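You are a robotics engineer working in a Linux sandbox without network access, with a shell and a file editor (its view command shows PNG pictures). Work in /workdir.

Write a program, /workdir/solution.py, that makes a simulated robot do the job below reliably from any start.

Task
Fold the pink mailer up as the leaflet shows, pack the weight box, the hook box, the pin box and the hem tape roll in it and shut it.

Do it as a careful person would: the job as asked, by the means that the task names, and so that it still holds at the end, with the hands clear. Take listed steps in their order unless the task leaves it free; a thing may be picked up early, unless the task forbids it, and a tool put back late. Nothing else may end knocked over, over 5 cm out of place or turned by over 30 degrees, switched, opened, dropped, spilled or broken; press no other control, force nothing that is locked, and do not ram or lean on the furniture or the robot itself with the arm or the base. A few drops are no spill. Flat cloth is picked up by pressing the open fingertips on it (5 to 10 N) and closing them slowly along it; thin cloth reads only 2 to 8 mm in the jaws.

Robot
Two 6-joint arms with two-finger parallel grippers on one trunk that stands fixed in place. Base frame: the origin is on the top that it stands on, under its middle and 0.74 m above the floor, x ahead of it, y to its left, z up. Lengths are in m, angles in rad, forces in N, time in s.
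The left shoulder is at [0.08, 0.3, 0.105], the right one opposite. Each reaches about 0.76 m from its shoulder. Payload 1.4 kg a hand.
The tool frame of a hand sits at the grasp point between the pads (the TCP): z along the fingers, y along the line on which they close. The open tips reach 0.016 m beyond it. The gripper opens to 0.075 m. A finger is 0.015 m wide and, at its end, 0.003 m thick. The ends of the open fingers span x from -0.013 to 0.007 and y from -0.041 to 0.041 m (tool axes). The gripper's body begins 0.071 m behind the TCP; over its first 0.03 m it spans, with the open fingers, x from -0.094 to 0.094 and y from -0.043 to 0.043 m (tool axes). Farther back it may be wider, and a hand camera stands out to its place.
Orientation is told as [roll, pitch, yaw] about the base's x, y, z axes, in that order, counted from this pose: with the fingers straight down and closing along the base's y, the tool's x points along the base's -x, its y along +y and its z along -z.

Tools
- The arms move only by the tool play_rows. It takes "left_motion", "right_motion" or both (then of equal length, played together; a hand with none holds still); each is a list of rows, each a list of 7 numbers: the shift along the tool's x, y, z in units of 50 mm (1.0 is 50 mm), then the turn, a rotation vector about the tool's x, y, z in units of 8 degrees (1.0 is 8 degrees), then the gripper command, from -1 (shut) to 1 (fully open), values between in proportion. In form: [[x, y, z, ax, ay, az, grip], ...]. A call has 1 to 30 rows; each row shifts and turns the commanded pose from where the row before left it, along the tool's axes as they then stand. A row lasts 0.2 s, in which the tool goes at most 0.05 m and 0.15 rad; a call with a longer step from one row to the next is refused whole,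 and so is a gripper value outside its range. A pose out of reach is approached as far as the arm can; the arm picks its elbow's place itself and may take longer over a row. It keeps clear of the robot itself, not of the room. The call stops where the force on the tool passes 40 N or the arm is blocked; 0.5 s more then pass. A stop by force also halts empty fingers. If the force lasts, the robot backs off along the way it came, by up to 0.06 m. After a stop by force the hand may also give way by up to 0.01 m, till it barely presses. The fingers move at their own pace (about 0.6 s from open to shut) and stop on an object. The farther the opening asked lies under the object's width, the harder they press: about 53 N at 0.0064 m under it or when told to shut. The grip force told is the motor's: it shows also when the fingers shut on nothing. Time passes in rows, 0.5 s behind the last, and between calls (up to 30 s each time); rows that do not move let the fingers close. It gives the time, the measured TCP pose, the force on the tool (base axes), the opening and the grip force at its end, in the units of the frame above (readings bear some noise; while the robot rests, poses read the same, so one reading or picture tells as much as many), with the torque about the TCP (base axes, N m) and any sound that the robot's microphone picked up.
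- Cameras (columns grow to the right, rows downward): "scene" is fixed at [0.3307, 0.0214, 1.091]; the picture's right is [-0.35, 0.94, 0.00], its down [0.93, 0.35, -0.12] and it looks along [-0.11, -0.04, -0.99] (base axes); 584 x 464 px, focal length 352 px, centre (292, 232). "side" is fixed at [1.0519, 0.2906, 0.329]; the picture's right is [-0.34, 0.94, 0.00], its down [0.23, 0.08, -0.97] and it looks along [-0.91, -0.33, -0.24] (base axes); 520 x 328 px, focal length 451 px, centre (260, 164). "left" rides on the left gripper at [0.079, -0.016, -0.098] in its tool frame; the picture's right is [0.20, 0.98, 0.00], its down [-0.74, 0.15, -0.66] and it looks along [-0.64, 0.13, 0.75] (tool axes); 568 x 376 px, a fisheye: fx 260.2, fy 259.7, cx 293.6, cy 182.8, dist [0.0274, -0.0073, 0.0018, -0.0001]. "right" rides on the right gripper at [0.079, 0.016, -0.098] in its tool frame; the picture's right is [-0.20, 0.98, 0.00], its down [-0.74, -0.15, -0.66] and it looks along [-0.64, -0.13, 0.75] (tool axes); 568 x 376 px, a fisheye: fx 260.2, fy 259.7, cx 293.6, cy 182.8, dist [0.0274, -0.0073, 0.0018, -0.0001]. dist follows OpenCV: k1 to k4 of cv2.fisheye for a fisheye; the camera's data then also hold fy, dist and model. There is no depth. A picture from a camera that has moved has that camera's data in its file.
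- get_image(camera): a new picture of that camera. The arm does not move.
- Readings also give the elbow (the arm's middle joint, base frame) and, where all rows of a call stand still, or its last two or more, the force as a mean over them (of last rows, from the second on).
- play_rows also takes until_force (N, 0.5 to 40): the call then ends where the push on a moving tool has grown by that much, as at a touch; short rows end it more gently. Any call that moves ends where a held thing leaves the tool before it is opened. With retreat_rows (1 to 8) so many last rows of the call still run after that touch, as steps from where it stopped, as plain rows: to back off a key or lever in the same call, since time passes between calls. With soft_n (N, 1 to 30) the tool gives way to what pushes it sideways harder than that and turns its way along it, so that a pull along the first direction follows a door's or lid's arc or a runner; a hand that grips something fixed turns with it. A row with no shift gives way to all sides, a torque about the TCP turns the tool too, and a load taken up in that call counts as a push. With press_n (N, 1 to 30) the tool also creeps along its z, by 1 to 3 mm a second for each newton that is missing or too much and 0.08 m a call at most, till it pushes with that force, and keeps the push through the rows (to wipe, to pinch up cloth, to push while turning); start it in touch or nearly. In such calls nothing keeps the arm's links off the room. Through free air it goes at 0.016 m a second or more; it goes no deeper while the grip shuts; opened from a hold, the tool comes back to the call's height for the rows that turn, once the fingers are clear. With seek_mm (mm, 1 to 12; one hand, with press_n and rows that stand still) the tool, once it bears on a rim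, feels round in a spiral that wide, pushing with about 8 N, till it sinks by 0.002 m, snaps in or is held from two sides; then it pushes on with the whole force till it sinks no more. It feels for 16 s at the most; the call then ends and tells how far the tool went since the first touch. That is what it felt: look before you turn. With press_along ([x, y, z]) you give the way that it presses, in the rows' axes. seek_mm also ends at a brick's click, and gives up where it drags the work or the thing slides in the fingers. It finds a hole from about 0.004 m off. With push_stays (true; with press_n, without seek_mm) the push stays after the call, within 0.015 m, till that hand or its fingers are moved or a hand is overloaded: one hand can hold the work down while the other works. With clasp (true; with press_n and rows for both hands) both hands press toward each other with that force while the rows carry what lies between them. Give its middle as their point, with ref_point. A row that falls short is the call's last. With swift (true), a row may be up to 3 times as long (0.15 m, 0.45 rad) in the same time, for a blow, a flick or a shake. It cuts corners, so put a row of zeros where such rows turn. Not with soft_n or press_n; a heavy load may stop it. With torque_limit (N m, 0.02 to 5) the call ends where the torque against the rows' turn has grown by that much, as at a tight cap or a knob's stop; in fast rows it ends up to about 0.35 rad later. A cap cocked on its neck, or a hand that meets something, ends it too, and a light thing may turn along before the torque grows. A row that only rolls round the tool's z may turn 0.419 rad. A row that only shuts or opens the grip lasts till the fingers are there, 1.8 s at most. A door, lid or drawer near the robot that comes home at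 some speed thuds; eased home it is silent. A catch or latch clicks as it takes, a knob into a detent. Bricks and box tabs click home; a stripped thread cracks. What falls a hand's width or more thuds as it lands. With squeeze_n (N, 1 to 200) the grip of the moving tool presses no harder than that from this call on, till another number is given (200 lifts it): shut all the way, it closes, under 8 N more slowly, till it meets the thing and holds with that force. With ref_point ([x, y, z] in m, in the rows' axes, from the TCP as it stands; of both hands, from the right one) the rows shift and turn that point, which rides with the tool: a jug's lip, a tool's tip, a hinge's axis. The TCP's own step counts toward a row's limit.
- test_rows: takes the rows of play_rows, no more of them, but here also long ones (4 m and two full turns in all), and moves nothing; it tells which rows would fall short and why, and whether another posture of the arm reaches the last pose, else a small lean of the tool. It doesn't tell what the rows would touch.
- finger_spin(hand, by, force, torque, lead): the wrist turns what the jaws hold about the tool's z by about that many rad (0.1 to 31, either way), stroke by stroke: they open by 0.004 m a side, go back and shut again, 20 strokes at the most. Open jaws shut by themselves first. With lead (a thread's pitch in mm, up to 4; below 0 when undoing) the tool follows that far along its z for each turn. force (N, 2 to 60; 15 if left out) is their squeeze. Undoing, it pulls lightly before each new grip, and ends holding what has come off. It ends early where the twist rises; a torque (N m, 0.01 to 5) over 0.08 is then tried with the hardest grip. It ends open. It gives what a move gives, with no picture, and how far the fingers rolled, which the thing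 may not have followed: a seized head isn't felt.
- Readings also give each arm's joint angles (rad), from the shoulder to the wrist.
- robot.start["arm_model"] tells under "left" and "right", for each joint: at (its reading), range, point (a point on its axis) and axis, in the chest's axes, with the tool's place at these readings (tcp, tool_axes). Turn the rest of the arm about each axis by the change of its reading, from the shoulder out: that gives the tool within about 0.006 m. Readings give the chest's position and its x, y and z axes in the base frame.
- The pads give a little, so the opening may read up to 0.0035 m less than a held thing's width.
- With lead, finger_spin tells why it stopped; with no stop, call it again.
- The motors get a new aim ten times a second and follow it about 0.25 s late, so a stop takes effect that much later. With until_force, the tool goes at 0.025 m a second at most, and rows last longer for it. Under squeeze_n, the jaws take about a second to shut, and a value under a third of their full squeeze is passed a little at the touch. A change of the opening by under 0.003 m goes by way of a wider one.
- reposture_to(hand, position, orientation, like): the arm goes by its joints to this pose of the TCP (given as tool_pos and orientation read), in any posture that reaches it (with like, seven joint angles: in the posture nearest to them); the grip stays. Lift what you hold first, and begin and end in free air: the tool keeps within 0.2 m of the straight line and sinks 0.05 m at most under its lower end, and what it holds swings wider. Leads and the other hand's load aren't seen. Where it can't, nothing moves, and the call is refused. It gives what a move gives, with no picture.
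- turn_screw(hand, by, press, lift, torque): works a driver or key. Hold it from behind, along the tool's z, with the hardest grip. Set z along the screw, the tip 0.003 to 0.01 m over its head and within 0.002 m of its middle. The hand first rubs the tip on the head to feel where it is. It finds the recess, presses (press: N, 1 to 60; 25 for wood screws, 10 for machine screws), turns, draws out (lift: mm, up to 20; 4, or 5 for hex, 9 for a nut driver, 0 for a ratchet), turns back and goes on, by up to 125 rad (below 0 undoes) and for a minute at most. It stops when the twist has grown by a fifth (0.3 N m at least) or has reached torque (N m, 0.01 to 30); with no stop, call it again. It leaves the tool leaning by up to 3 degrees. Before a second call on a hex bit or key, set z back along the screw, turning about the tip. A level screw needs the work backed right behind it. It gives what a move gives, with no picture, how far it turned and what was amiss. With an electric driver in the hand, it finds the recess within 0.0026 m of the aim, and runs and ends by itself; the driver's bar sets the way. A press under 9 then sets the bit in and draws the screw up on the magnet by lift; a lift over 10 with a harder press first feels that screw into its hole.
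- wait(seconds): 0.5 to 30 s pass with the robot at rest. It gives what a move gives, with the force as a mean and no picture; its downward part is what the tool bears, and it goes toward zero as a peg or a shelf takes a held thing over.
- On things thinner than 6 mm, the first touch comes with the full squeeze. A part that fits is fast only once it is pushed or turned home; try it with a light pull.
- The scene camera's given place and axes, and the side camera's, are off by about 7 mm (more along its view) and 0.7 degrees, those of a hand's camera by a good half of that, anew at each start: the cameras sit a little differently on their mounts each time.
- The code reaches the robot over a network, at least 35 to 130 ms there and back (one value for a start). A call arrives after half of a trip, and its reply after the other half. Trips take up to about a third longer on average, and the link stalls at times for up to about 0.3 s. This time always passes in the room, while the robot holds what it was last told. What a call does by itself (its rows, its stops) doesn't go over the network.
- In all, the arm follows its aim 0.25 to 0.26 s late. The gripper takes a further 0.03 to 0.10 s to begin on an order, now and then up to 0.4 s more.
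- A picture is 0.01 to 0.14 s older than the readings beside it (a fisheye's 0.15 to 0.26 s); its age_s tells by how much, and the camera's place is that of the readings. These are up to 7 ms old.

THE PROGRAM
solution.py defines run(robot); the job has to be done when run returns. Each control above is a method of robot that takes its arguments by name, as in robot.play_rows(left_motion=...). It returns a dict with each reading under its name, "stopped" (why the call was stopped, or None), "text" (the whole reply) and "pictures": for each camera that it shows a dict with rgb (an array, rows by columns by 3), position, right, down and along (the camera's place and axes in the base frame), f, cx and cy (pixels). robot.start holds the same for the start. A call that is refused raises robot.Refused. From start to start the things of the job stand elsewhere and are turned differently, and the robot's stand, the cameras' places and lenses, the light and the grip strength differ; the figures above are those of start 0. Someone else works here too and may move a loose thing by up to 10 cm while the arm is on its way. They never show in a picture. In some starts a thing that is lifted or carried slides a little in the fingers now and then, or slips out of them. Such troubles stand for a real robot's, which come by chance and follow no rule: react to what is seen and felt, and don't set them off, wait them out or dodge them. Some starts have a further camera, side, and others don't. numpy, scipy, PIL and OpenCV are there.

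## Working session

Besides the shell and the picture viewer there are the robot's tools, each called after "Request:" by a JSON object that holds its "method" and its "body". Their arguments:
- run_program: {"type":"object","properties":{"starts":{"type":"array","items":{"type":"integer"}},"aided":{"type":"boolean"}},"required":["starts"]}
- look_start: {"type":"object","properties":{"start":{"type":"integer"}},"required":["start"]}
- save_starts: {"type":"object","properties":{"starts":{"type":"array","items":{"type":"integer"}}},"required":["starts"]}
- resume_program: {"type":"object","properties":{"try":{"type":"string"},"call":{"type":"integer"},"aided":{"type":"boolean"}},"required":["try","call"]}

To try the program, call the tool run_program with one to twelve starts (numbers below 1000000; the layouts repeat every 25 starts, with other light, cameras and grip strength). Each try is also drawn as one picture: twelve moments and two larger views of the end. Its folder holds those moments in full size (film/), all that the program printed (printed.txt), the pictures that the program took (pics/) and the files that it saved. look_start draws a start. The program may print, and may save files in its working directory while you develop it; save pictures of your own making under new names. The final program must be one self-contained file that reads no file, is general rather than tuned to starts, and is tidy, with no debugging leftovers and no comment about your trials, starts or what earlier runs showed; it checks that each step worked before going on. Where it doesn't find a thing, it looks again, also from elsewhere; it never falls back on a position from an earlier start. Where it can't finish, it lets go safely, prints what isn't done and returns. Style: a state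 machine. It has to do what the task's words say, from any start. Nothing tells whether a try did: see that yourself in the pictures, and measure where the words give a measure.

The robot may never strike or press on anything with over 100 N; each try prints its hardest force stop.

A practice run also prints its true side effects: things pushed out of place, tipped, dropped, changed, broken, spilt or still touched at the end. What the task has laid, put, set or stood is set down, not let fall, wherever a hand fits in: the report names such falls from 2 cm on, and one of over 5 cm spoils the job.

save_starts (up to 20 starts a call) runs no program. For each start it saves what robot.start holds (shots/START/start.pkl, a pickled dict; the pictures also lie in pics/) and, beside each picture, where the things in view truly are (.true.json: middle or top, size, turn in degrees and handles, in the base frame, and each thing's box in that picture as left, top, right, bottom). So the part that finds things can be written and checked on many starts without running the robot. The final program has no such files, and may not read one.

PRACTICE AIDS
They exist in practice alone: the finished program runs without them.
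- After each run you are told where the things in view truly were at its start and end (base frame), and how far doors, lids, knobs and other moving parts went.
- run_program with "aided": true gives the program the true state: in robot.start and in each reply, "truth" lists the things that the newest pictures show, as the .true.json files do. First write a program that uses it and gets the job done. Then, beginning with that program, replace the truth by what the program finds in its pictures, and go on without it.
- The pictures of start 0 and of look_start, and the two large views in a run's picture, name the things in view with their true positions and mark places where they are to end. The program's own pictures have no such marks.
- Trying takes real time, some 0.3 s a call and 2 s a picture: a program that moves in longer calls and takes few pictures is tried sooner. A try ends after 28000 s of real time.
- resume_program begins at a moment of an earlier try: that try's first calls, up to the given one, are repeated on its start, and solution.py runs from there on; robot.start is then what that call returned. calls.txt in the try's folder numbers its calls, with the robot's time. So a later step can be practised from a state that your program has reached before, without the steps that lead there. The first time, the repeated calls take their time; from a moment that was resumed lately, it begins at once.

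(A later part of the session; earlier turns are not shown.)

View /workdir/pics/a.png

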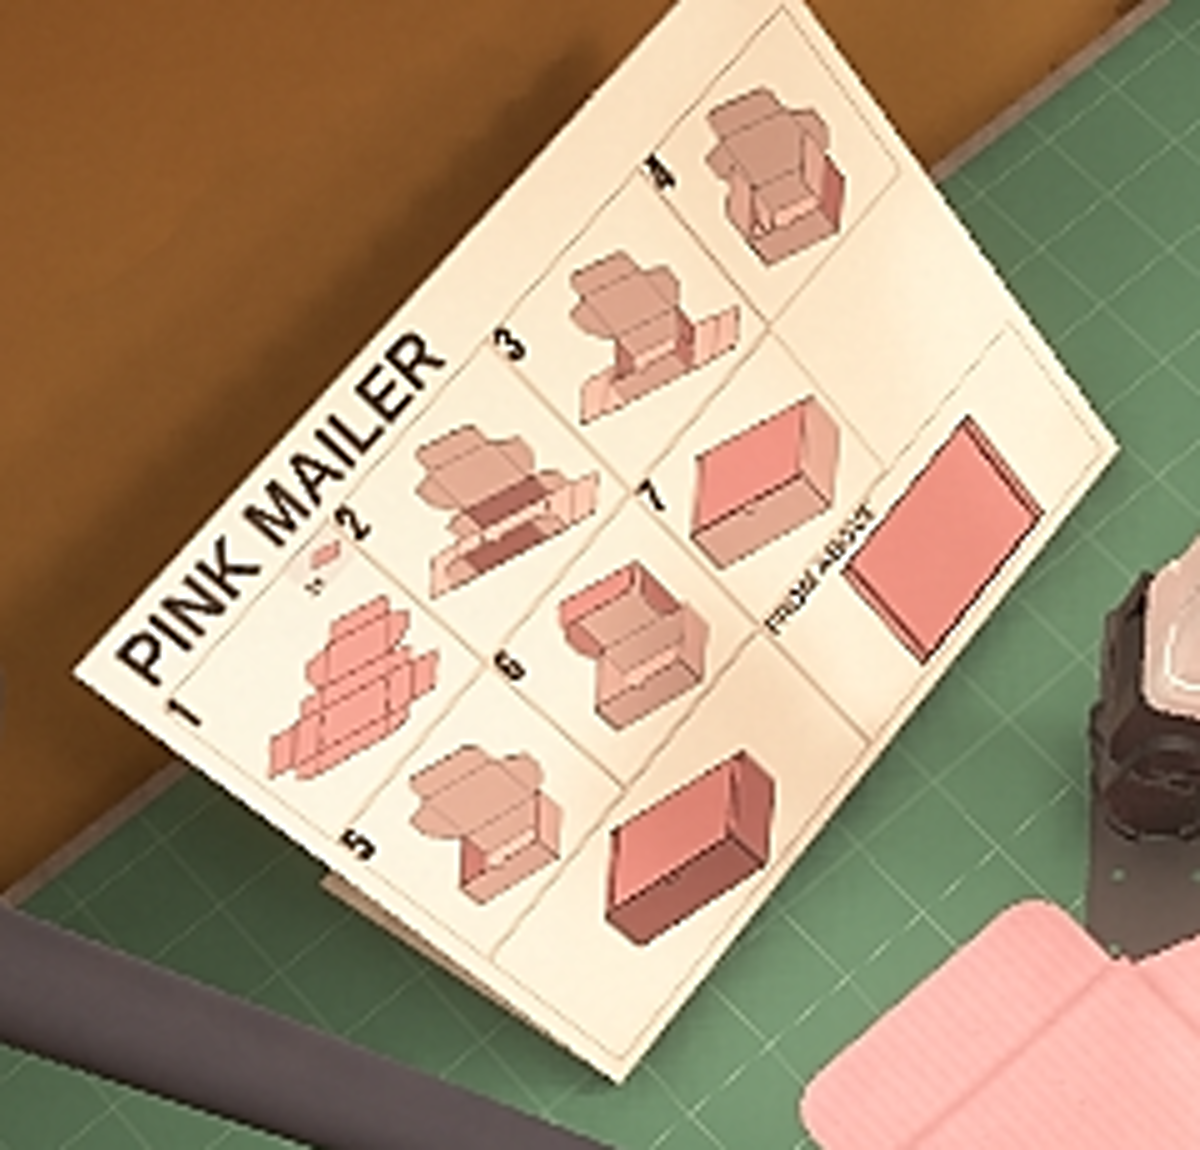

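View /workdir/pics/b.png

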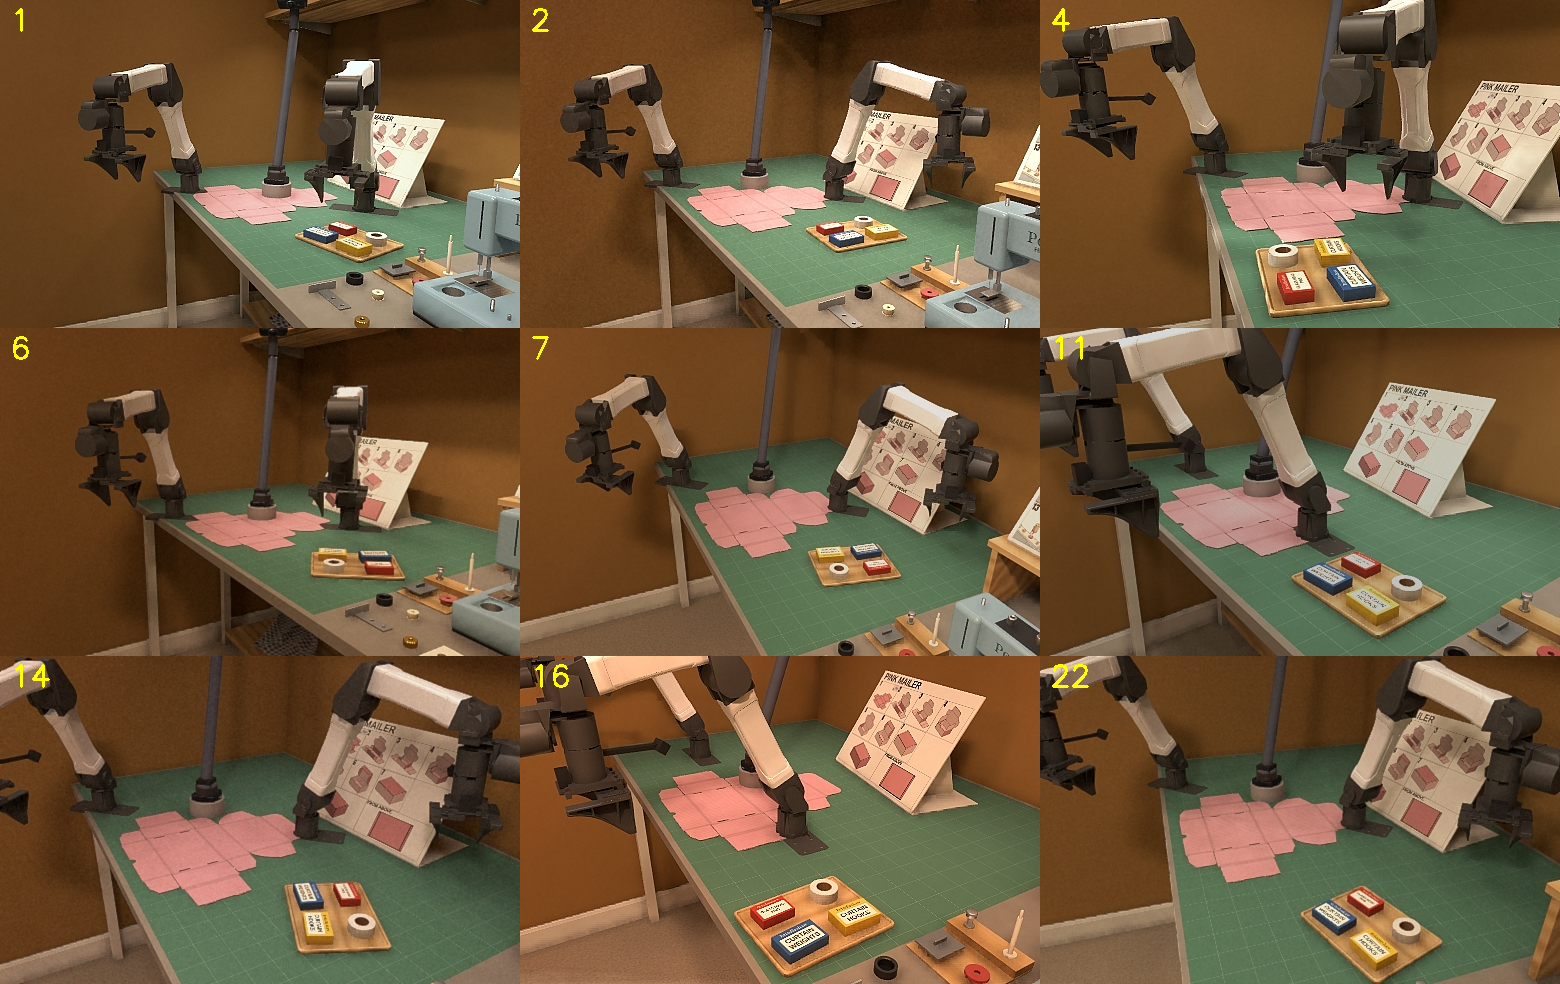

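View /workdir/pics/c.png

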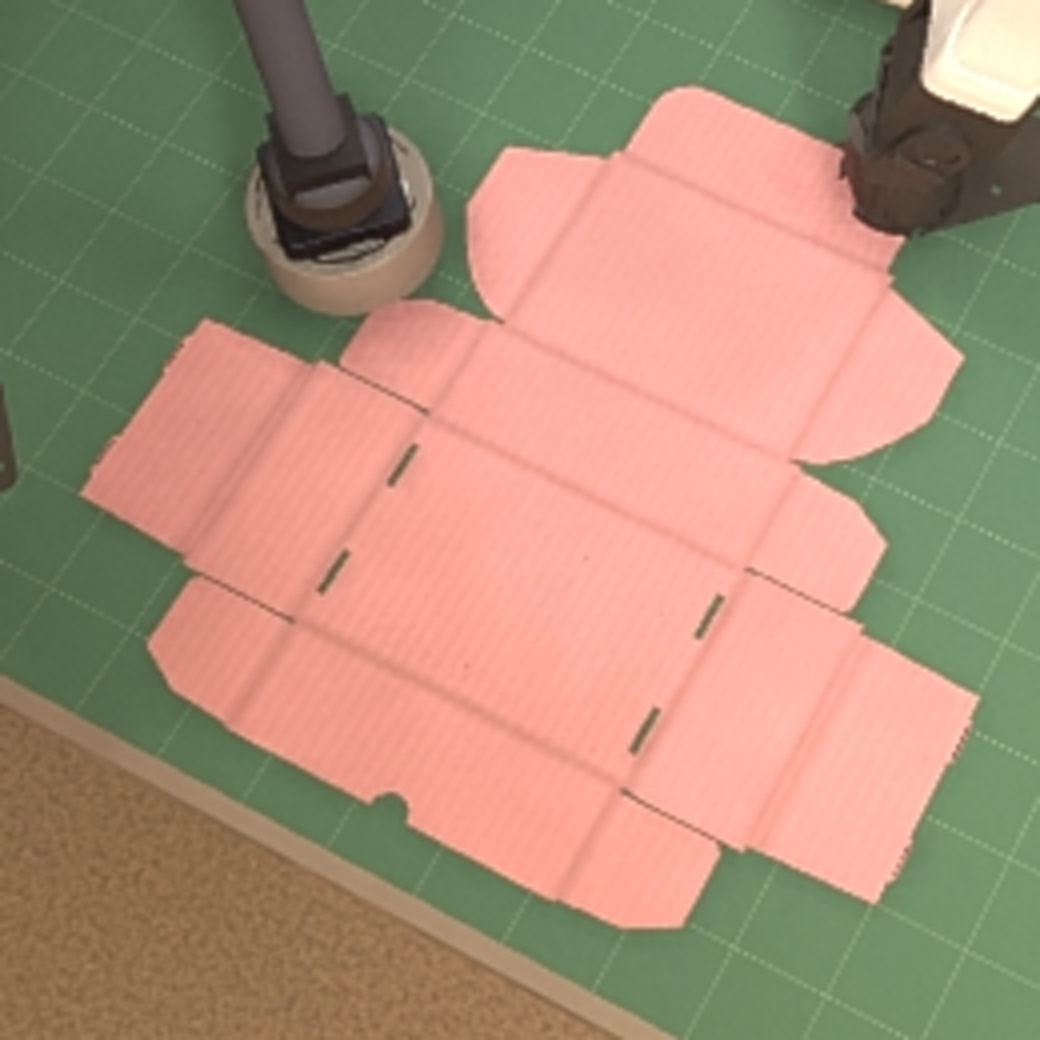

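```bash
mkdir -p /workdir/dev; cd /workdir/dev; cat > kin.py <<'EOF'
import numpy as np
from scipy.spatial.transform import Rotation as Rot

DOWN = np.diag([-1.0, 1.0, -1.0])

def unit(v):
    v = np.asarray(v, float)
    return v / np.linalg.norm(v)

def rotv(v):
    return Rot.from_rotvec(v).as_matrix()

def logr(R):
    return Rot.from_matrix(R).as_rotvec()

def rpy_to_R(rpy):
    return Rot.from_euler('xyz', rpy).as_matrix() @ DOWN

def R_to_rpy(R):
    return Rot.from_matrix(R @ DOWN).as_euler('xyz')

def axis_rot(a, t):
    K = np.array([[0, -a[2], a[1]], [a[2], 0, -a[0]], [-a[1], a[0], 0]])
    return np.eye(3) + np.sin(t) * K + (1 - np.cos(t)) * K @ K

class Chain:
    USED = [0, 1, 3, 4, 5, 6]
    def __init__(self, model, chest):
        u = self.USED
        self.at = np.array(model['at'])[u]
        self.lim = np.array(model['range'])[u]
        self.pt = np.array(model['point'])[u] + chest
        self.ax = np.array([unit(model['axis'][i]) for i in u])
        self.tcp = np.array(model['tcp']) + chest
        self.R0 = Rot.from_matrix(np.array(model['tool_axes']).T).as_matrix()
    def fk(self, q, full=False):
        R, t = np.eye(3), np.zeros(3)
        pts, axs = [], []
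        for i in range(6):
            pts.append(R @ self.pt[i] + t); axs.append(R @ self.ax[i])
            Ri = axis_rot(self.ax[i], q[i] - self.at[i])
            t = t + R @ (self.pt[i] - Ri @ self.pt[i]); R = R @ Ri
        p = R @ self.tcp + t
        if full:
            return p, R @ self.R0, np.array(pts), np.array(axs)
        return p, R @ self.R0
    def ik(self, p, R, q0, iters=40):
        q = np.array(q0, float)
        for _ in range(iters):
            pc, Rc, pts, axs = self.fk(q, True)
            e = np.r_[p - pc, 0.2 * logr(R @ Rc.T)]
            if np.linalg.norm(e) < 1e-4: break
            J = np.vstack([np.cross(axs, pc - pts).T, 0.2 * axs.T])
            dq = J.T @ np.linalg.solve(J @ J.T + 1e-4 * np.eye(6), e)
            q = np.clip(q + dq * min(1, 0.5 / np.abs(dq).max()), self.lim[:, 0], self.lim[:, 1])
        return q, np.linalg.norm(e)
EOF
cat > ws.py <<'EOF'
import pickle
from kin import *
s=pickle.load(open('../shots/0/start.pkl','rb'))
for side in ['left','right']:
    c=Chain(s['arm_model'][side],np.array(s['chest position']))
    q=np.array([0,0,0,0,np.pi/2,0]); 
    p,R,pts,axs=c.fk(q,True)
    np.set_printoptions(precision=4,suppress=True)
    print(p,R,pts,axs,sep='\n')
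c=Chain(s['arm_model']['right'],np.array(s['chest position']))
for pitch in [-45,-30,-15,0,15,30,45,60,75,90]:
  print('tilt outward',pitch)
  for z in [0.0,0.07,0.14,0.2,0.28]:
    ok=[]
    for r in np.arange(0.0,0.8,0.02):
        R=rotv([0,-np.radians(pitch),0])@DOWN
        q,e=c.ik(np.array([0.06+r,-0.3,z]),R,c.at,80)
        if e<1e-3: ok.append(r)
    print('  ',z,(round(min(ok),2),round(max(ok),2),len(ok)) if ok else None)
EOF
python3 ws.py
cat > ../solution.py <<'EOF'
import numpy as np, json, os, sys, time
def run(robot):
    print(json.dumps(robot.start.get('truth'))[:6000])
    r=robot.play_rows(right_motion=[[0,0,-0.5,0,0,0,1]]*2)
    print(r['text']); print(list(r), list(r['pictures']))
    for i in range(3):
        r=robot.play_rows(right_motion=[[0,0,0,0,0,0,-1]]*1)
        print(r['t'],r['right_tool_pos'],r['right_orientation'],r['right_finger_gap'])
    for i in range(4):
        r=robot.play_rows(right_motion=[[0,0.04,0,0,0,0,-1]]*1)
        print(r['t'],r['right_tool_pos'],r['right_orientation'],r['right_finger_gap'])
    r=robot.get_image(camera='right')
    print(r['text']); print(list(r))
    for z in [0.0,0.05,0.15]:
        r=robot.test_rows(right_motion=[[7.94,5.9,(0.169-0.1-z)/0.05,0,0,0,1]])
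        print(r['text'], list(r))
    r=robot.wait(seconds=0.5)
    print(r['text']); print(json.dumps(r.get('truth'))[:300])
EOF
```

```text
[0.0639 0.3    0.8543]
[[ 1.      0.0001 -0.    ]
 [-0.0001  1.     -0.    ]
 [ 0.      0.      1.    ]]
[[ 0.0599  0.3     0.064 ]
 [ 0.0799  0.3     0.1049]
 [ 0.0799  0.3     0.369 ]
 [ 0.0199  0.2999  0.614 ]
 [-0.0195  0.3     0.6879]
 [ 0.02    0.3     0.7232]]
[[ 0.  0. -1.]
 [ 0.  1.  0.]
 [ 0.  1. -0.]
 [ 0.  1. -0.]
 [-1.  0.  0.]
 [-0.  0. -1.]]
[ 0.0638 -0.3     0.8542]
[[ 1.     -0.0001 -0.0001]
 [ 0.0001  1.     -0.    ]
 [ 0.0001  0.      1.    ]]
[[ 0.0599 -0.3     0.064 ]
 [ 0.0799 -0.3     0.1049]
 [ 0.0799 -0.3     0.3689]
 [ 0.0199 -0.3     0.6139]
 [-0.0196 -0.3     0.6879]
 [ 0.0198 -0.3     0.7232]]
[[ 0.      0.      1.    ]
 [-0.      1.      0.    ]
 [-0.      1.     -0.    ]
 [-0.      1.     -0.    ]
 [ 1.      0.      0.0001]
 [-0.0001 -0.0001  1.    ]]
tilt outward -45
   0.0 (np.float64(0.0), np.float64(0.22), 12)
   0.07 (np.float64(0.0), np.float64(0.12), 7)
   0.14 None
   0.2 None
   0.28 None
tilt outward -30
   0.0 (np.float64(0.0), np.float64(0.3), 16)
   0.07 (np.float64(0.0), np.float64(0.22), 12)
   0.14 None
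   0.2 None
   0.28 None
tilt outward -15
   0.0 (np.float64(0.0), np.float64(0.38), 20)
   0.07 (np.float64(0.0), np.float64(0.34), 18)
   0.14 None
   0.2 None
   0.28 None
tilt outward 0
   0.0 (np.float64(0.0), np.float64(0.46), 24)
   0.07 (np.float64(0.02), np.float64(0.42), 21)
   0.14 (np.float64(0.1), np.float64(0.36), 14)
   0.2 None
   0.28 None
tilt outward 15
   0.0 (np.float64(0.02), np.float64(0.52), 26)
   0.07 (np.float64(0.02), np.float64(0.5), 25)
   0.14 (np.float64(0.06), np.float64(0.46), 21)
   0.2 (np.float64(0.14), np.float64(0.4), 14)
   0.28 None
tilt outward 30
   0.0 (np.float64(0.08), np.float64(0.6), 27)
   0.07 (np.float64(0.04), np.float64(0.58), 28)
   0.14 (np.float64(0.06), np.float64(0.54), 25)
   0.2 (np.float64(0.08), np.float64(0.5), 22)
   0.28 (np.float64(0.18), np.float64(0.4), 12)
tilt outward 45
   0.0 (np.float64(0.14), np.float64(0.66), 27)
   0.07 (np.float64(0.1), np.float64(0.64), 28)
   0.14 (np.float64(0.04), np.float64(0.6), 29)
   0.2 (np.float64(0.06), np.float64(0.58), 27)
   0.28 (np.float64(0.1), np.float64(0.5), 21)
tilt outward 60
   0.0 (np.float64(0.28), np.float64(0.72), 23)
   0.07 (np.float64(0.18), np.float64(0.7), 27)
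   0.14 (np.float64(0.12), np.float64(0.68), 29)
   0.2 (np.float64(0.04), np.float64(0.64), 31)
   0.28 (np.float64(0.04), np.float64(0.6), 29)
tilt outward 75
   0.0 (np.float64(0.34), np.float64(0.74), 21)
   0.07 (np.float64(0.3), np.float64(0.74), 23)
   0.14 (np.float64(0.2), np.float64(0.72), 27)
   0.2 (np.float64(0.16), np.float64(0.7), 28)
   0.28 (np.float64(0.0), np.float64(0.66), 34)
tilt outward 90
   0.0 (np.float64(0.52), np.float64(0.76), 13)
   0.07 (np.float64(0.42), np.float64(0.76), 18)
   0.14 (np.float64(0.3), np.float64(0.76), 24)
   0.2 (np.float64(0.22), np.float64(0.74), 27)
   0.28 (np.float64(0.14), np.float64(0.72), 30)
```

Request:
{"method": "run_program", "body": {"starts": [4], "aided": true}}

```text
start 4: the program ran to its end; ended at 8 s after 13 calls; force stops 0; side effects: none; picture: runs/003_start4/film.png
truly, at the start (base frame, m): pink mailer middle [0.233, 0.035, 0.002], turned 45.0 degrees; weight box middle [0.544, 0.328, 0.014], turned -137.0 degrees; pink mailer inside top [0.231, 0.038, 0.003], turned 45.0 degrees; hook box middle [0.465, 0.264, 0.015], turned -144.0 degrees; pin box middle [0.593, 0.267, 0.014], turned -139.0 degrees; hem tape roll middle [0.514, 0.202, 0.015], turned -141.0 degrees; pink mailer right inner wall middle [0.376, 0.178, 0.002], turned to 0.0 degrees (shut 90.0, open 0.0); notions order tray middle [0.529, 0.265, 0.005], turned -141.0 degrees; pink mailer right wall top middle [0.351, 0.153, 0.002], turned to 0.0 degrees (shut 90.0, open 0.0); pink mailer right back ear middle [0.253, 0.19, 0.002], turned to 0.0 degrees (shut 90.0, open 0.0); pink mailer right outer wall middle [0.326, 0.128, 0.002], turned to 0.0 degrees (shut 90.0, open 0.0); pink mailer right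 lid wing middle [0.176, 0.25, 0.002], turned to 0.0 degrees (shut 90.0, open 0.0); pink mailer right front ear middle [0.388, 0.055, 0.002], turned to -0.0 degrees (shut 90.0, open 0.0); pink mailer left front ear middle [0.213, -0.119, 0.002], turned to -0.0 degrees (shut 90.0, open 0.0); pink mailer front wall middle [0.301, -0.033, 0.002], turned to 0.0 degrees (shut 90.0, open 0.0); pink mailer back wall middle [0.165, 0.104, 0.002], turned to -0.0 degrees (shut 90.0, open 0.0)
truly, at the end (base frame, m): pink mailer middle [0.233, 0.035, 0.002], turned 45.0 degrees; weight box middle [0.544, 0.328, 0.014], turned -137.0 degrees; pink mailer inside top [0.231, 0.038, 0.003], turned 45.0 degrees; hook box middle [0.465, 0.264, 0.015], turned -144.0 degrees; pin box middle [0.593, 0.267, 0.014], turned -139.0 degrees; hem tape roll middle [0.514, 0.202, 0.015], turned -141.0 degrees; pink mailer right inner wall middle [0.376, 0.178, 0.002], turned to 0.0 degrees (shut 90.0, open 0.0); notions order tray middle [0.529, 0.265, 0.005], turned -141.0 degrees; pink mailer right wall top middle [0.351, 0.153, 0.002], turned to 0.0 degrees (shut 90.0, open 0.0); pink mailer right back ear middle [0.253, 0.19, 0.002], turned to 0.0 degrees (shut 90.0, open 0.0); pink mailer right outer wall middle [0.326, 0.128, 0.002], turned to 0.0 degrees (shut 90.0, open 0.0); pink mailer right lid wing middle [0.176, 0.25, 0.002], turned to 0.0 degrees (shut 90.0, open 0.0); pink mailer right front ear middle [0.388, 0.055, 0.002], turned to -0.0 degrees (shut 90.0, open 0.0); pink mailer left front ear middle [0.213, -0.119, 0.002], turned to -0.0 degrees (shut 90.0, open 0.0); pink mailer front wall middle [0.301, -0.033, 0.002], turned to 0.0 degrees (shut 90.0, open 0.0); pink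 mailer back wall middle [0.165, 0.104, 0.002], turned to -0.0 degrees (shut 90.0, open 0.0)
truly, parts that move: pink mailer right inner wall turns from 90 (shut) to 0 (open) degrees: 0 at the start, 0 to 0 on the way, 0 at the end; pink mailer right wall top turns from 90 (shut) to 0 (open) degrees: 0 at the start, 0 to 0 on the way, 0 at the end; pink mailer right back ear turns from 90 (shut) to 0 (open) degrees: 0 at the start, 0 to 0 on the way, 0 at the end; pink mailer right outer wall turns from 90 (shut) to 0 (open) degrees: 0 at the start, 0 to 0 on the way, 0 at the end; pink mailer right lid wing turns from 90 (shut) to 0 (open) degrees: 0 at the start, 0 to 0 on the way, 0 at the end; pink mailer right front ear turns from 90 (shut) to 0 (open) degrees: -0 at the start, -0 to -0 on the way, -0 at the end; pink mailer left front ear turns from 90 (shut) to 0 (open) degrees: -0 at the start, -0 to -0 on the way, -0 at the end; pink mailer front wall turns from 90 (shut) to 0 (open) degrees: 0 at the start, 0 to 0 on the way, 0 at the end
_elbow', 'right hand out of reach, approached as far as the arm can', "right joints allow a turn about the tool's z of", 'chest position', 'chest axes', 'truth', 'pictures'] []
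2.1 [0.397, -0.2952, 0.1455] [0.008, 0.025, 0.0] 0.0
2.9 [0.3971, -0.2952, 0.1455] [0.008, 0.025, 0.0] 0.0
3.6 [0.3971, -0.2952, 0.1455] [0.008, 0.025, 0.0] 0.0
4.4 [0.3974, -0.294, 0.1456] [0.008, 0.025, 0.002] 0.0
5.1 [0.3975, -0.2935, 0.1456] [0.008, 0.025, 0.002] 0.0
5.9 [0.3975, -0.2919, 0.1454] [0.008, 0.025, 0.002] 0.0
6.6 [0.3977, -0.2898, 0.1456] [0.009, 0.023, 0.004] 0.0
taken
['stopped', 'text', 'taken', 'truth', 'pictures']
right hand would fall short: row 1 (row 1: the arm would meet the robot's body; short by 0.087 m and 0.0 rad; no clear posture reaches the last pose from here) ['stopped', 'text', 'right hand would fall short', 'truth', 'pictures']
right hand would fall short: row 1 (row 1: the arm would meet the robot's body; short by 0.073 m and 0.0 rad; no clear posture reaches the last pose from here) ['stopped', 'text', 'right hand would fall short', 'truth', 'pictures']
right hand would fall short: row 1 (row 1: joint 4 at its end (1 is at the shoulder); short by 0.319 m and 0.0 rad; no clear posture reaches the last pose from here; it does with the tool turned by [0.192, 0.192, 0.0] rad about the base axes) ['stopped', 'text', 'right hand would fall short', 'truth', 'pictures']
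t: 7.8
left_tool_pos: [0.3958, 0.2951, 0.113]
left_orientation: [-0.008, 0.021, 0.002]
left_wrist_force: [0.2, 1.1, -0.5]
left_mean force: [-0.01, -0.13, -0.06]
left_ft_torque: [0.02, 0.02, -0.02]
left_finger_gap: 0.075
left_gripper_force: 0.0
left_joint angles: [0.009, 0.442, 0.0, 1.337, 1.384, 1.562, 0.01]
left_elbow: [0.1929, 0.299, 0.344]
right_tool_pos: [0.3977, -0.2897, 0.1456]
right_orientation: [0.009, 0.023, 0.004]
right_wrist_force: [-0.7, -0.3, -0.3]
right_mean force: [-0.19, -0.09, -0.16]
right_ft_torque: [0.03, -0.02, 0.03]
right_finger_gap: 0.0
right_gripper_force: 35.4
right_joint angles: [0.024, 0.468, 0.0, 1.168, 1.529, 1.562, 0.021]
right_elbow: [0.1991, -0.2971, 0.3409]
chest position: [0.0002, 0.0001, 0.1049]
chest axes: [[1.0, 0.0, 0.0], [0.0, 1.0, 0.0], [0.0, 0.0, 1.0]]
[{"name": "pink mailer", "centre": [0.233, 0.035, 0.002], "size": [0.196, 0.128, 0.003], "yaw": 45.0, "tilt": 0, "foot_top_z": [0.0, 0.003]}, {"name": "weight box", "centre": [0.544, 0.328, 0.014], "size": [0.072, 0.046, 0.018], "yaw": -137.0, "tilt": 0, "foot_top_z": [0.005, 0.023]}, {"name": "pink
```

```bash
cd /workdir; ls -R runs/003_start4; cat runs/003_start4/calls.txt; head -c 9000 runs/003_start4/printed.txt | cut -c1-3500
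```

```text
runs/003_start4:
calls.txt
film
film.png
pics
printed.txt
solution.py

runs/003_start4/film:
00_0s.png
01_0s.png
02_0s.png
03_5s.png
04_5s.png
05_5s.png
06_5s.png
07_5s.png
08_5s.png
09_8s.png
10_8s.png
11_8s.png

runs/003_start4/pics:
000_left.json
000_left.png
000_right.json
000_right.png
000_scene.json
000_scene.png
000_side.json
000_side.png
010_right.json
010_right.png
1 1.0 s play_rows
2 2.1 s play_rows
3 2.9 s play_rows
4 3.6 s play_rows
5 4.4 s play_rows
6 5.1 s play_rows
7 5.9 s play_rows
8 6.6 s play_rows
9 6.7 s get_image
10 6.7 s test_rows
11 6.8 s test_rows
12 6.8 s test_rows
13 7.8 s wait
[{"name": "pink mailer", "centre": [0.233, 0.035, 0.002], "size": [0.196, 0.128, 0.003], "yaw": 45.0, "tilt": 0, "foot_top_z": [0.0, 0.003]}, {"name": "weight box", "centre": [0.544, 0.328, 0.014], "size": [0.072, 0.046, 0.018], "yaw": -137.0, "tilt": 0, "foot_top_z": [0.005, 0.023]}, {"name": "pink mailer inside", "top": [0.231, 0.038, 0.003], "size": [0.152, 0.101], "yaw": 45.0}, {"name": "hook box", "centre": [0.465, 0.264, 0.015], "size": [0.068, 0.046, 0.02], "yaw": -144.0, "tilt": 0, "foot_top_z": [0.005, 0.025]}, {"name": "pin box", "centre": [0.593, 0.267, 0.014], "size": [0.06, 0.04, 0.018], "yaw": -139.0, "tilt": 0, "foot_top_z": [0.005, 0.023]}, {"name": "hem tape roll", "centre": [0.514, 0.202, 0.015], "size": [0.048, 0.048, 0.02], "yaw": -141.0, "tilt": 0, "foot_top_z": [0.005, 0.025]}, {"name": "pink mailer right inner wall", "centre": [0.376, 0.178, 0.002], "handles": [[0.393, 0.195, 0.002]], "moves": "turns", "axis": [0.71, -0.71, 0.0], "pivot": [0.354, 0.156, 0.002], "now": 0.0, "shut_open": [90.0, 0.0]}, {"name": "notions order tray", "centre": [0.529, 0.265, 0.005], "size": [0.205, 0.16, 0.009], "yaw": -141.0, "tilt": 0, "foot_top_z": [0.0,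 0.009]}, {"name": "pink mailer right wall top", "centre": [0.351, 0.153, 0.002], "moves": "turns", "axis": [0.71, -0.71, 0.0], "pivot": [0.349, 0.151, 0.002], "now": 0.0, "shut_open": [90.0, 0.0]}, {"name": "pink mailer right back ear", "centre": [0.253, 0.19, 0.002], "handles": [[0.273, 0.204, 0.002]], "moves": "turns", "axis": [0.71, -0.71, 0.0], "pivot": [0.232, 0.171, 0.002], "now": 0.0, "shut_open": [90.0, 0.0]}, {"name": "pink mailer right outer wall", "centre": [0.326, 0.128, 0.002], "moves": "turns", "axis": [0.71, -0.71, 0.0], "pivot": [0.303, 0.105, 0.002], "now": 0.0, "shut_open": [90.0, 0.0]}, {"name": "pink mailer right lid wing", "centre": [0.176, 0.25, 0.002], "handles": [[0.183, 0.276, 0.002]], "moves": "turns", "axis": [0.71, -0.71, 0.0], "pivot": [0.161, 0.231, 0.002], "now": 0.0, "shut_open": [90.0, 0.0]}, {"name": "pink mailer right front ear", "centre": [0.388, 0.055, 0.002], "handles": [[0.402, 0.075, 0.002]], "moves": "turns", "axis": [0.71, -0.71, 0.0], "pivot": [0.369, 0.034, 0.002], "now": -0.0, "shut_open": [90.0, 0.0]}, {"name": "pink mailer left front ear", "centre": [0.213, -0.119, 0.002], "handles": [[0.194, -0.133, 0.002]], "moves": "turns", "axis": [-0.71, 0.71, 0.0], "pivot": [0.235, -0.101, 0.002], "now": -0.0, "shut_open": [90.0, 0.0]}, {"name": "pink mailer front wall", "centre": [0.301, -0.033, 0.002], "moves": "turns", "axis": [-0.71, -0.71, 0.0], "pivot": [0.279, -0.01, 0.002], "now": 0.0, "shut_open": [90.0, 0.0]}, {"name": "pink mailer back wall", "centre": [0.165, 0.104, 0.002], "moves": "turns", "axis": [0.71, 0.71, 0.0], "pivot": [0.188, 0.081, 0.002], "now": -0.0, "shut_open": [90.0, 0.0]}]
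t: 1.0
left_tool_pos: [0.3958, 0.2951, 0.1129]
left_orientation: [-0.008, 0.021, 0.002]
left_wrist_force: [0.3, 0.1, -0.9]
left_ft_torque: [0.02, -0.01, -0.01]
left_finger_gap: 0.075
left_gripper_force: 0.0
left_joint angles: [0.009, 0.442, 0.0, 1.337, 1.384, 1.562, 0.01]
left_elbow: [0.1929, 0.299, 0.344]
right_tool_pos: [0.3971, -0.2953, 0.1458]
right_orientation: [0.009, 0.021, 0.0]
right_wrist_force: [-2.0, 0.8, -0.6]
right_ft_torque: [0.05, -0.02, -0.02]
right_finger_gap: 0.075
right_gripper_force: 0.1
right_joint angles: [0.009, 0.463, 0.0, 1.175, 1.527, 1.562, 0.009]
right_elbow: [0.198, -0.2991, 0.341]
right hand out of reach, approached as far as the arm can: row 2 (row 2: joint 4 at its end (1 is at the shoulder); short by 0.025 m and 0.0 rad)
right joints allow a turn about the tool's z of: [2.094, -2.094]
chest position: [0.0002, 0.0001, 0.1049]
chest axes: [[1.0, 0.0, 0.0], [0.0, 1.0, 0.0], [0.0, 0.0, 1.0]]
['stopped', 'text', 't', 'left_tool_pos', 'left_orientation', 'left_wrist_force', 'left_ft_torque', 'left_finger_gap', 'left_gripper_force', 'left_joint angles', 'left_elbow', 'right_tool_pos', 'right_orientation', 'right_wrist_force', 'right_ft_torque', 'right_finger_gap', 'right_gripper_force', 'right_joint angles', 'right_elbow', 'right hand out of reach, approached as far as the arm can', "right joints allow a turn about the tool's z of", 'chest position', 'chest axes', 'truth', 'pictures'] []
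2.1 [0.397, -0.2952, 0.1455] [0.008, 0.025, 0.0] 0.0
2.9 [0.3971, -0.2952, 0.1455] [0.008, 0.025, 0.0] 0.0
3.6 [0.3971, -0.2952, 0.1455] [0.008, 0.025, 0.0] 0.0
4.4 [0.3974, -0.294, 0.1456] [0.008, 0.025, 0.002] 0.0
5.1 [0.3975, -0.2935, 0.1456] [0.008, 0.025, 0.002] 0.0
5.9 [0.3975, -0.2919, 0.1454] [0.008, 0.025, 0.002] 0.0
6.6 [0.3977, -0.2898, 0.1456] [0.009, 0.023, 0.004] 0.0
taken
['stopped', 'text', 'taken', 'truth', 'pictures']
right hand would fall short: row 1 (row 1: the arm would meet the robot's body; short by 0.087 m and 0.0 rad; no clear posture reaches the last pose from here) ['stopped', 'text', 'right hand would fall short', 'truth', 'pictures']
right hand would fall short: row 1 (row 1: the arm would meet the robot's body; short by 0.073 m and 0.0 rad; no clear posture reaches the last pose from here) ['stopped', 'text', 'right hand would fall short', 'truth', 'pictures']
right hand would fall short: row 1 (row 1: joint 4 at its end (1 is at the shoulder); short by 0.319 m and 0.0 rad; no clear posture reaches the last pose from here; it does with the tool turned by [0.192, 0.192, 0.0] rad about the base axes) ['stopped', 'text', 'right hand would fall short', 'truth', 'pictures']
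t: 7.8
left_tool_pos: [0.3958, 0.2951, 0.113]
left_orientation: [-0.008, 0.021, 0.002]
left_wrist_force: [0.2, 1.1, -0.5]
left_mean force: [-0.01, -0.13, -0.06]
left_ft_torque: [0.02, 0.02, -0.02]
left_finger_gap: 0.075
left_gripper_force: 0.0
left_joint angles: [0.009, 0.442, 0.0, 1.337, 1.384, 1.562, 0.01]
left_elbow: [0.1929, 0.299, 0.344]
right_tool_pos: [0.3977, -0.2897, 0.1456]
right_orientation: [0.009, 0.023, 0.004]
right_wrist_force: [-0.7, -0.3, -0.3]
right_mean force: [-0.19, -0.09, -0.16]
right_ft_torque: [0.03, -0.02, 0.03]
right_finger_gap: 0.0
right_gripper_force: 35.4
right_joint angles: [0.024, 0.468, 0.0, 1.168, 1.529, 1.562, 0.021]
right_elbow: [0.1991, -0.2971, 0.3409]
chest position: [0.0002, 0.0001, 0.1049]
chest axes: [[1.0, 0.0, 0.0], [0.0, 1.0, 0.0], [0.0, 0.0, 1.0]]
[{"name": "pink mailer", "centre": [0.233, 0.035, 0.002], "size": [0.196, 0.128, 0.003], "yaw": 45.0, "tilt": 0, "foot_top_z": [0.0, 0.003]}, {"name": "weight box", "centre": [0.544, 0.328, 0.014], "size": [0.072, 0.046, 0.018], "yaw": -137.0, "tilt": 0, "foot_top_z": [0.005, 0.023]}, {"name": "pink
```

```bash
cd /workdir/dev; cat > lib0.py <<'EOF'
import pickle, json
SIDES = ('left', 'right')

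def tool(zdir, ydir=None, xdir=None):
    z = unit(zdir)
    if ydir is not None:
        y = unit(np.asarray(ydir, float) - z * np.dot(ydir, z)); x = np.cross(y, z)
    else:
        x = unit(np.asarray(xdir, float) - z * np.dot(xdir, z)); y = np.cross(z, x)
    return np.column_stack([x, y, z])

def rz(a):
    return rotv([0, 0, a])

class Bot:
    def __init__(self, robot):
        self.r = robot
        self.last = robot.start
        m = robot.start.get('arm_model') or MODEL
        self.chain = {s: Chain(m[s], np.array([0, 0, 0.105])) for s in SIDES}
        self.cmd = {s: self.read(s) for s in SIDES}
        self.grip = {s: min(1, self.last[s + '_finger_gap'] / 0.075 * 2 - 1) for s in SIDES}
        self.log = []
        self.n = 0
    def read(self, s):
        return np.array(self.last[s + '_tool_pos']), rpy_to_R(self.last[s + '_orientation'])
    def q(self, s):
        return np.array(self.last[s + '_joint angles'])[Chain.USED]
    def note(self, r, tag=''):
        self.n += 1
        self.last = r
        self.truth = r.get('truth')
        self.log.append(dict(n=self.n, tag=tag, cmd=dict(self.cmd), r={k: v for k, v in r.items() if k != 'pictures'}))
        odd = [k + ': ' + str(r[k]) for k in r if not (k.startswith(('left_', 'right_', 'chest')) or 'joints allow' in k or k in ('text', 't', 'truth', 'pictures', 'stopped'))]
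        if r['stopped'] or odd: print('   !', self.n, r['stopped'], odd)
    def jump(self, s, p, R, like=None):
        kw = {} if like is None else dict(like=[float(v) for v in np.insert(like, 2, 0)])
        r = self.r.reposture_to(hand=s, position=[float(v) for v in p], orientation=[float(v) for v in R_to_rpy(R)], **kw)
        self.cmd[s] = (np.array(p, float), R)
        self.note(r)
    def dense(self, s, way, step, turn):
        p, R = self.cmd[s]; g = self.grip[s]; out = []
        for w in way:
            p1 = np.array(w[0], float) if w[0] is not None else p
            R1 = w[1] if len(w) > 1 and w[1] is not None else R
            g = w[2] if len(w) > 2 else g
            v = logr(R.T @ R1)
            n = max(1, int(np.ceil(max(np.linalg.norm(p1 - p) / step, np.linalg.norm(v) / turn))))
            out += [(p + (p1 - p) * k / n, R @ rotv(v * k / n), g) for k in range(1, n + 1)]
            p, R = p1, R1
        return out
    def move(self, step=0.03, turn=0.12, **kw):
        ways = {s: self.dense(s, kw.pop(s), step, turn) for s in SIDES if s in kw}
        n = max(len(w) for w in ways.values())
        for w in ways.values(): w += [w[-1]] * (n - len(w))
        for i in range(0, n, 30):
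            args = {}
            for s, w in ways.items():
                p, R = self.cmd[s]; rows = []
                for p1, R1, g in w[i:i + 30]:
                    rows.append([float(v) for v in np.r_[R.T @ (p1 - p) / 0.05, logr(R.T @ R1) / np.radians(8), g]])
                    p, R = p1, R1
                self.cmd[s] = (p, R); self.grip[s] = g; args[s + '_motion'] = rows
            self.note(self.r.play_rows(**args, **kw))
            if self.last['stopped']: break
        return self.last
    def pic(self, cam, tag=''):
        r = self.r.get_image(camera=cam); self.n += 1
        self.truth = r.get('truth')
        self.log.append(dict(n=self.n, tag=tag, cam=cam, pic=r['pictures'][cam], truth=r.get('truth'), last=self.last['text']))
        return r['pictures'][cam]
    def show(self, s, tag=''):
        p, R = self.read(s); pc, Rc = self.cmd[s]
        print(f'{self.n} {tag} {s} t={self.last["t"]} p={np.round(p*1e3,1)} p-cmd={np.round((p-pc)*1e3,1)} dR={np.round(np.degrees(logr(R@Rc.T)),1)} F={self.last[s+"_wrist_force"]} gap={self.last[s+"_finger_gap"]}')
    def angles(self, tag=''):
        T = self.truth or []
        d = {t['name'][12:]: t['now'] for t in T if 'now' in t and t['name'].startswith('pink')}
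        m = [(t['centre'], t['yaw'], t['tilt']) for t in T if t['name'] == 'pink mailer']
        print('   ', tag, m, {''.join(w[0] for w in k.split()) if k != 'lid' else k: v for k, v in d.items() if abs(v) > 0.6})
    def save(self):
        pickle.dump(self.log, open('log.pkl', 'wb'))
EOF
python3 -c "
import pickle
s=pickle.load(open('../shots/0/start.pkl','rb'))
print('MODEL =',s['arm_model'])" > model.py
cat > mk.sh <<'EOF'
#!/bin/bash
cd /workdir/dev; cat kin.py model.py lib0.py "$@" > ../solution.py; python3 -m py_compile ../solution.py
EOF
chmod +x mk.sh
cat > e1.py <<'EOF'
def run(robot):
    b=Bot(robot)
    try:
        C=np.array([0.233,0.035,0]); M=rz(np.radians(45))
        def out(s,p,tilt,roll=0):
            base=np.array([0.06,0.3 if s=='left' else -0.3]); a=np.arctan2(p[1]-base[1],p[0]-base[0])
            return rz(a)@rotv([0,-np.radians(tilt),0])@DOWN@rz(np.radians(roll))
        p=np.array([0.25,-0.03,0.16]); b.jump('right',p,out('right',p,10)); b.show('right')
        b.pic('right'); b.angles(); print([t['name'] for t in b.truth])
        for t in b.truth:
            if 'pink' in t['name']: print(t)
        b.jump('right',p,out('right',p,10)); b.show('right')
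        p=np.array([0.2,0.05,0.2]); b.jump('right',p,out('right',p,55)); b.show('right')
        b.pic('right')
        p=np.array([0.12,0.15,0.2]); b.move(right=[(p,out('right',p,45))]); b.show('right')
        b.pic('right')
        for t in b.truth:
            if 'pink' in t['name']: print(t)
        p=np.array([0.3,-0.03,0.12]); b.move(right=[(p,out('right',p,30))]); b.show('right')
        # left hand in front of right camera, several rolls
        p=np.array([0.42,0.05,0.10])
        for roll,g in [(0,1),(0,-1),(60,-1),(-60,1),(110,-1)]:
            b.move(left=[(p,out('left',p,0,roll),g)]); b.move(left=[(None,)]*3); b.show('left'); b.pic('right'); 
        b.pic('side'); b.pic('left')
    finally:
        b.save()
EOF
./mk.sh e1.py
```

```text
(no output)
```

Request:
{"method": "run_program", "body": {"starts": [4], "aided": true}}

```text
start 4: the program ran to its end; ended at 29 s after 25 calls; force stops 0; side effects: none; picture: runs/004_start4/film.png
truly, at the start (base frame, m): pink mailer middle [0.233, 0.035, 0.002], turned 45.0 degrees; weight box middle [0.544, 0.328, 0.014], turned -137.0 degrees; pink mailer inside top [0.231, 0.038, 0.003], turned 45.0 degrees; hook box middle [0.465, 0.264, 0.015], turned -144.0 degrees; pin box middle [0.593, 0.267, 0.014], turned -139.0 degrees; hem tape roll middle [0.514, 0.202, 0.015], turned -141.0 degrees; pink mailer right inner wall middle [0.376, 0.178, 0.002], turned to 0.0 degrees (shut 90.0, open 0.0); notions order tray middle [0.529, 0.265, 0.005], turned -141.0 degrees; pink mailer right wall top middle [0.351, 0.153, 0.002], turned to 0.0 degrees (shut 90.0, open 0.0); pink mailer right back ear middle [0.253, 0.19, 0.002], turned to 0.0 degrees (shut 90.0, open 0.0); pink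 mailer right outer wall middle [0.326, 0.128, 0.002], turned to 0.0 degrees (shut 90.0, open 0.0); pink mailer right lid wing middle [0.176, 0.25, 0.002], turned to 0.0 degrees (shut 90.0, open 0.0); pink mailer right front ear middle [0.388, 0.055, 0.002], turned to -0.0 degrees (shut 90.0, open 0.0); pink mailer left front ear middle [0.213, -0.119, 0.002], turned to -0.0 degrees (shut 90.0, open 0.0); pink mailer front wall middle [0.301, -0.033, 0.002], turned to 0.0 degrees (shut 90.0, open 0.0); pink mailer back wall middle [0.165, 0.104, 0.002], turned to -0.0 degrees (shut 90.0, open 0.0)
truly, at the end (base frame, m): pink mailer middle [0.233, 0.035, 0.002], turned 45.0 degrees; weight box middle [0.544, 0.328, 0.014], turned -137.0 degrees; pink mailer inside top [0.231, 0.038, 0.003], turned 45.0 degrees; hook box middle [0.465, 0.264, 0.015], turned -144.0 degrees; pin box middle [0.593, 0.267, 0.014], turned -139.0 degrees; hem tape roll middle [0.514, 0.202, 0.015], turned -141.0 degrees; pink mailer right front ear middle [0.388, 0.055, 0.002], turned to -0.0 degrees (shut 90.0, open 0.0); pink mailer front wall middle [0.301, -0.033, 0.002], turned to 0.0 degrees (shut 90.0, open 0.0); pink mailer right wall top middle [0.351, 0.153, 0.002], turned to 0.0 degrees (shut 90.0, open 0.0); pink mailer right outer wall middle [0.326, 0.128, 0.002], turned to 0.0 degrees (shut 90.0, open 0.0); pink mailer right inner wall middle [0.376, 0.178, 0.002], turned to 0.0 degrees (shut 90.0, open 0.0); pink mailer left front ear middle [0.213, -0.119, 0.002], turned to -0.0 degrees (shut 90.0, open 0.0); pink mailer left outer wall middle [0.141, -0.057, 0.002], turned to 0.0 degrees (shut 90.0, open 0.0); pink mailer right back ear middle [0.253, 0.19, 0.002],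 turned to 0.0 degrees (shut 90.0, open 0.0); pink mailer left wall top middle [0.115, -0.083, 0.002], turned to 0.0 degrees (shut 90.0, open 0.0); pink mailer back wall middle [0.165, 0.104, 0.002], turned to -0.0 degrees (shut 90.0, open 0.0)
truly, parts that move: pink mailer right inner wall turns from 90 (shut) to 0 (open) degrees: 0 at the start, 0 to 0 on the way, 0 at the end; pink mailer right wall top turns from 90 (shut) to 0 (open) degrees: 0 at the start, 0 to 0 on the way, 0 at the end; pink mailer right back ear turns from 90 (shut) to 0 (open) degrees: 0 at the start, 0 to 0 on the way, 0 at the end; pink mailer right outer wall turns from 90 (shut) to 0 (open) degrees: 0 at the start, 0 to 0 on the way, 0 at the end; pink mailer right lid wing turns from 90 (shut) to 0 (open) degrees: 0 at the start, 0 to 0 on the way, 0 at the end; pink mailer right front ear turns from 90 (shut) to 0 (open) degrees: -0 at the start, -0 to -0 on the way, -0 at the end; pink mailer left front ear turns from 90 (shut) to 0 (open) degrees: -0 at the start, -0 to -0 on the way, -0 at the end; pink mailer front wall turns from 90 (shut) to 0 (open) degrees: 0 at the start, 0 to 0 on the way, 0 at the end
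': [0.354, 0.156, 0.002], 'now': 0.0, 'shut_open': [90.0, 0.0]}
{'name': 'pink mailer right wall top', 'centre': [0.351, 0.153, 0.002], 'moves': 'turns', 'axis': [0.71, -0.71, 0.0], 'pivot': [0.349, 0.151, 0.002], 'now': 0.0, 'shut_open': [90.0, 0.0]}
{'name': 'pink mailer lid', 'centre': [0.098, 0.171, 0.002], 'moves': 'turns', 'axis': [0.71, 0.71, 0.0], 'pivot': [0.142, 0.127, 0.002], 'now': 0.0, 'shut_open': [90.0, 0.0]}
{'name': 'pink mailer back wall', 'centre': [0.165, 0.104, 0.002], 'moves': 'turns', 'axis': [0.71, 0.71, 0.0], 'pivot': [0.188, 0.081, 0.002], 'now': -0.0, 'shut_open': [90.0, 0.0]}
{'name': 'pink mailer right back ear', 'centre': [0.253, 0.19, 0.002], 'handles': [[0.273, 0.204, 0.002]], 'moves': 'turns', 'axis': [0.71, -0.71, 0.0], 'pivot': [0.232, 0.171, 0.002], 'now': 0.0, 'shut_open': [90.0, 0.0]}
{'name': 'pink mailer right outer wall', 'centre': [0.326, 0.128, 0.002], 'moves': 'turns', 'axis': [0.71, -0.71, 0.0], 'pivot': [0.303, 0.105, 0.002], 'now': 0.0, 'shut_open': [90.0, 0.0]}
{'name': 'pink mailer left lid wing', 'centre': [0.019, 0.093, 0.002], 'handles': [[-0.008, 0.086, 0.002]], 'moves': 'turns', 'axis': [-0.71, 0.71, 0.0], 'pivot': [0.038, 0.108, 0.002], 'now': 0.0, 'shut_open': [90.0, 0.0]}
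{'name': 'pink mailer right lid wing', 'centre': [0.176, 0.25, 0.002], 'handles': [[0.183, 0.276, 0.002]], 'moves': 'turns', 'axis': [0.71, -0.71, 0.0], 'pivot': [0.161, 0.231, 0.002], 'now': 0.0, 'shut_open': [90.0, 0.0]}
{'name': 'pink mailer tuck flap', 'centre': [0.033, 0.235, 0.002], 'handles': [[0.019, 0.25, 0.002]], 'moves': 'turns', 'axis': [0.71, 0.71, 0.0], 'pivot': [0.054, 0.215, 0.002], 'now': -0.0, 'shut_open': [90.0, 0.0]}
8  right t=7.5 p=[299.2 -27.8 127.3] p-cmd=[-0.8  2.2  7.3] dR=[ 1.3 -0.9 -0.2] F=[0.0, 0.8, 1.2] gap=0.075
   ! 9 None ['left hand out of reach, approached as far as the arm can: row 8 (row 8: joint 4 at its end (1 is at the shoulder); short by 0.017 m and 0.035 rad)']
10  left t=10.8 p=[415.   94.  104.1] p-cmd=[-5.  44.   4.1] dR=[-0.7 -0.4  6.1] F=[-1.5, 1.3, -0.9] gap=0.075
13  left t=13.2 p=[415.2  94.2 104.1] p-cmd=[-4.8 44.2  4.1] dR=[-0.6 -0.4  6.2] F=[-1.7, 0.5, -0.2] gap=0.0
16  left t=16.7 p=[414.   94.8  97.5] p-cmd=[-6.  44.8 -2.5] dR=[0.3 0.6 6.8] F=[1.3, -0.7, -0.9] gap=0.0
19  left t=22.1 p=[413.1  93.   97.5] p-cmd=[-6.9 43.  -2.5] dR=[0.1 0.7 5.3] F=[1.8, -0.6, -0.3] gap=0.075
22  left t=28.8 p=[414.   94.4  98.3] p-cmd=[-6.  44.4 -1.7] dR=[0.3 0.6 6.7] F=[1.3, -1.2, -0.1] gap=0.0
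```

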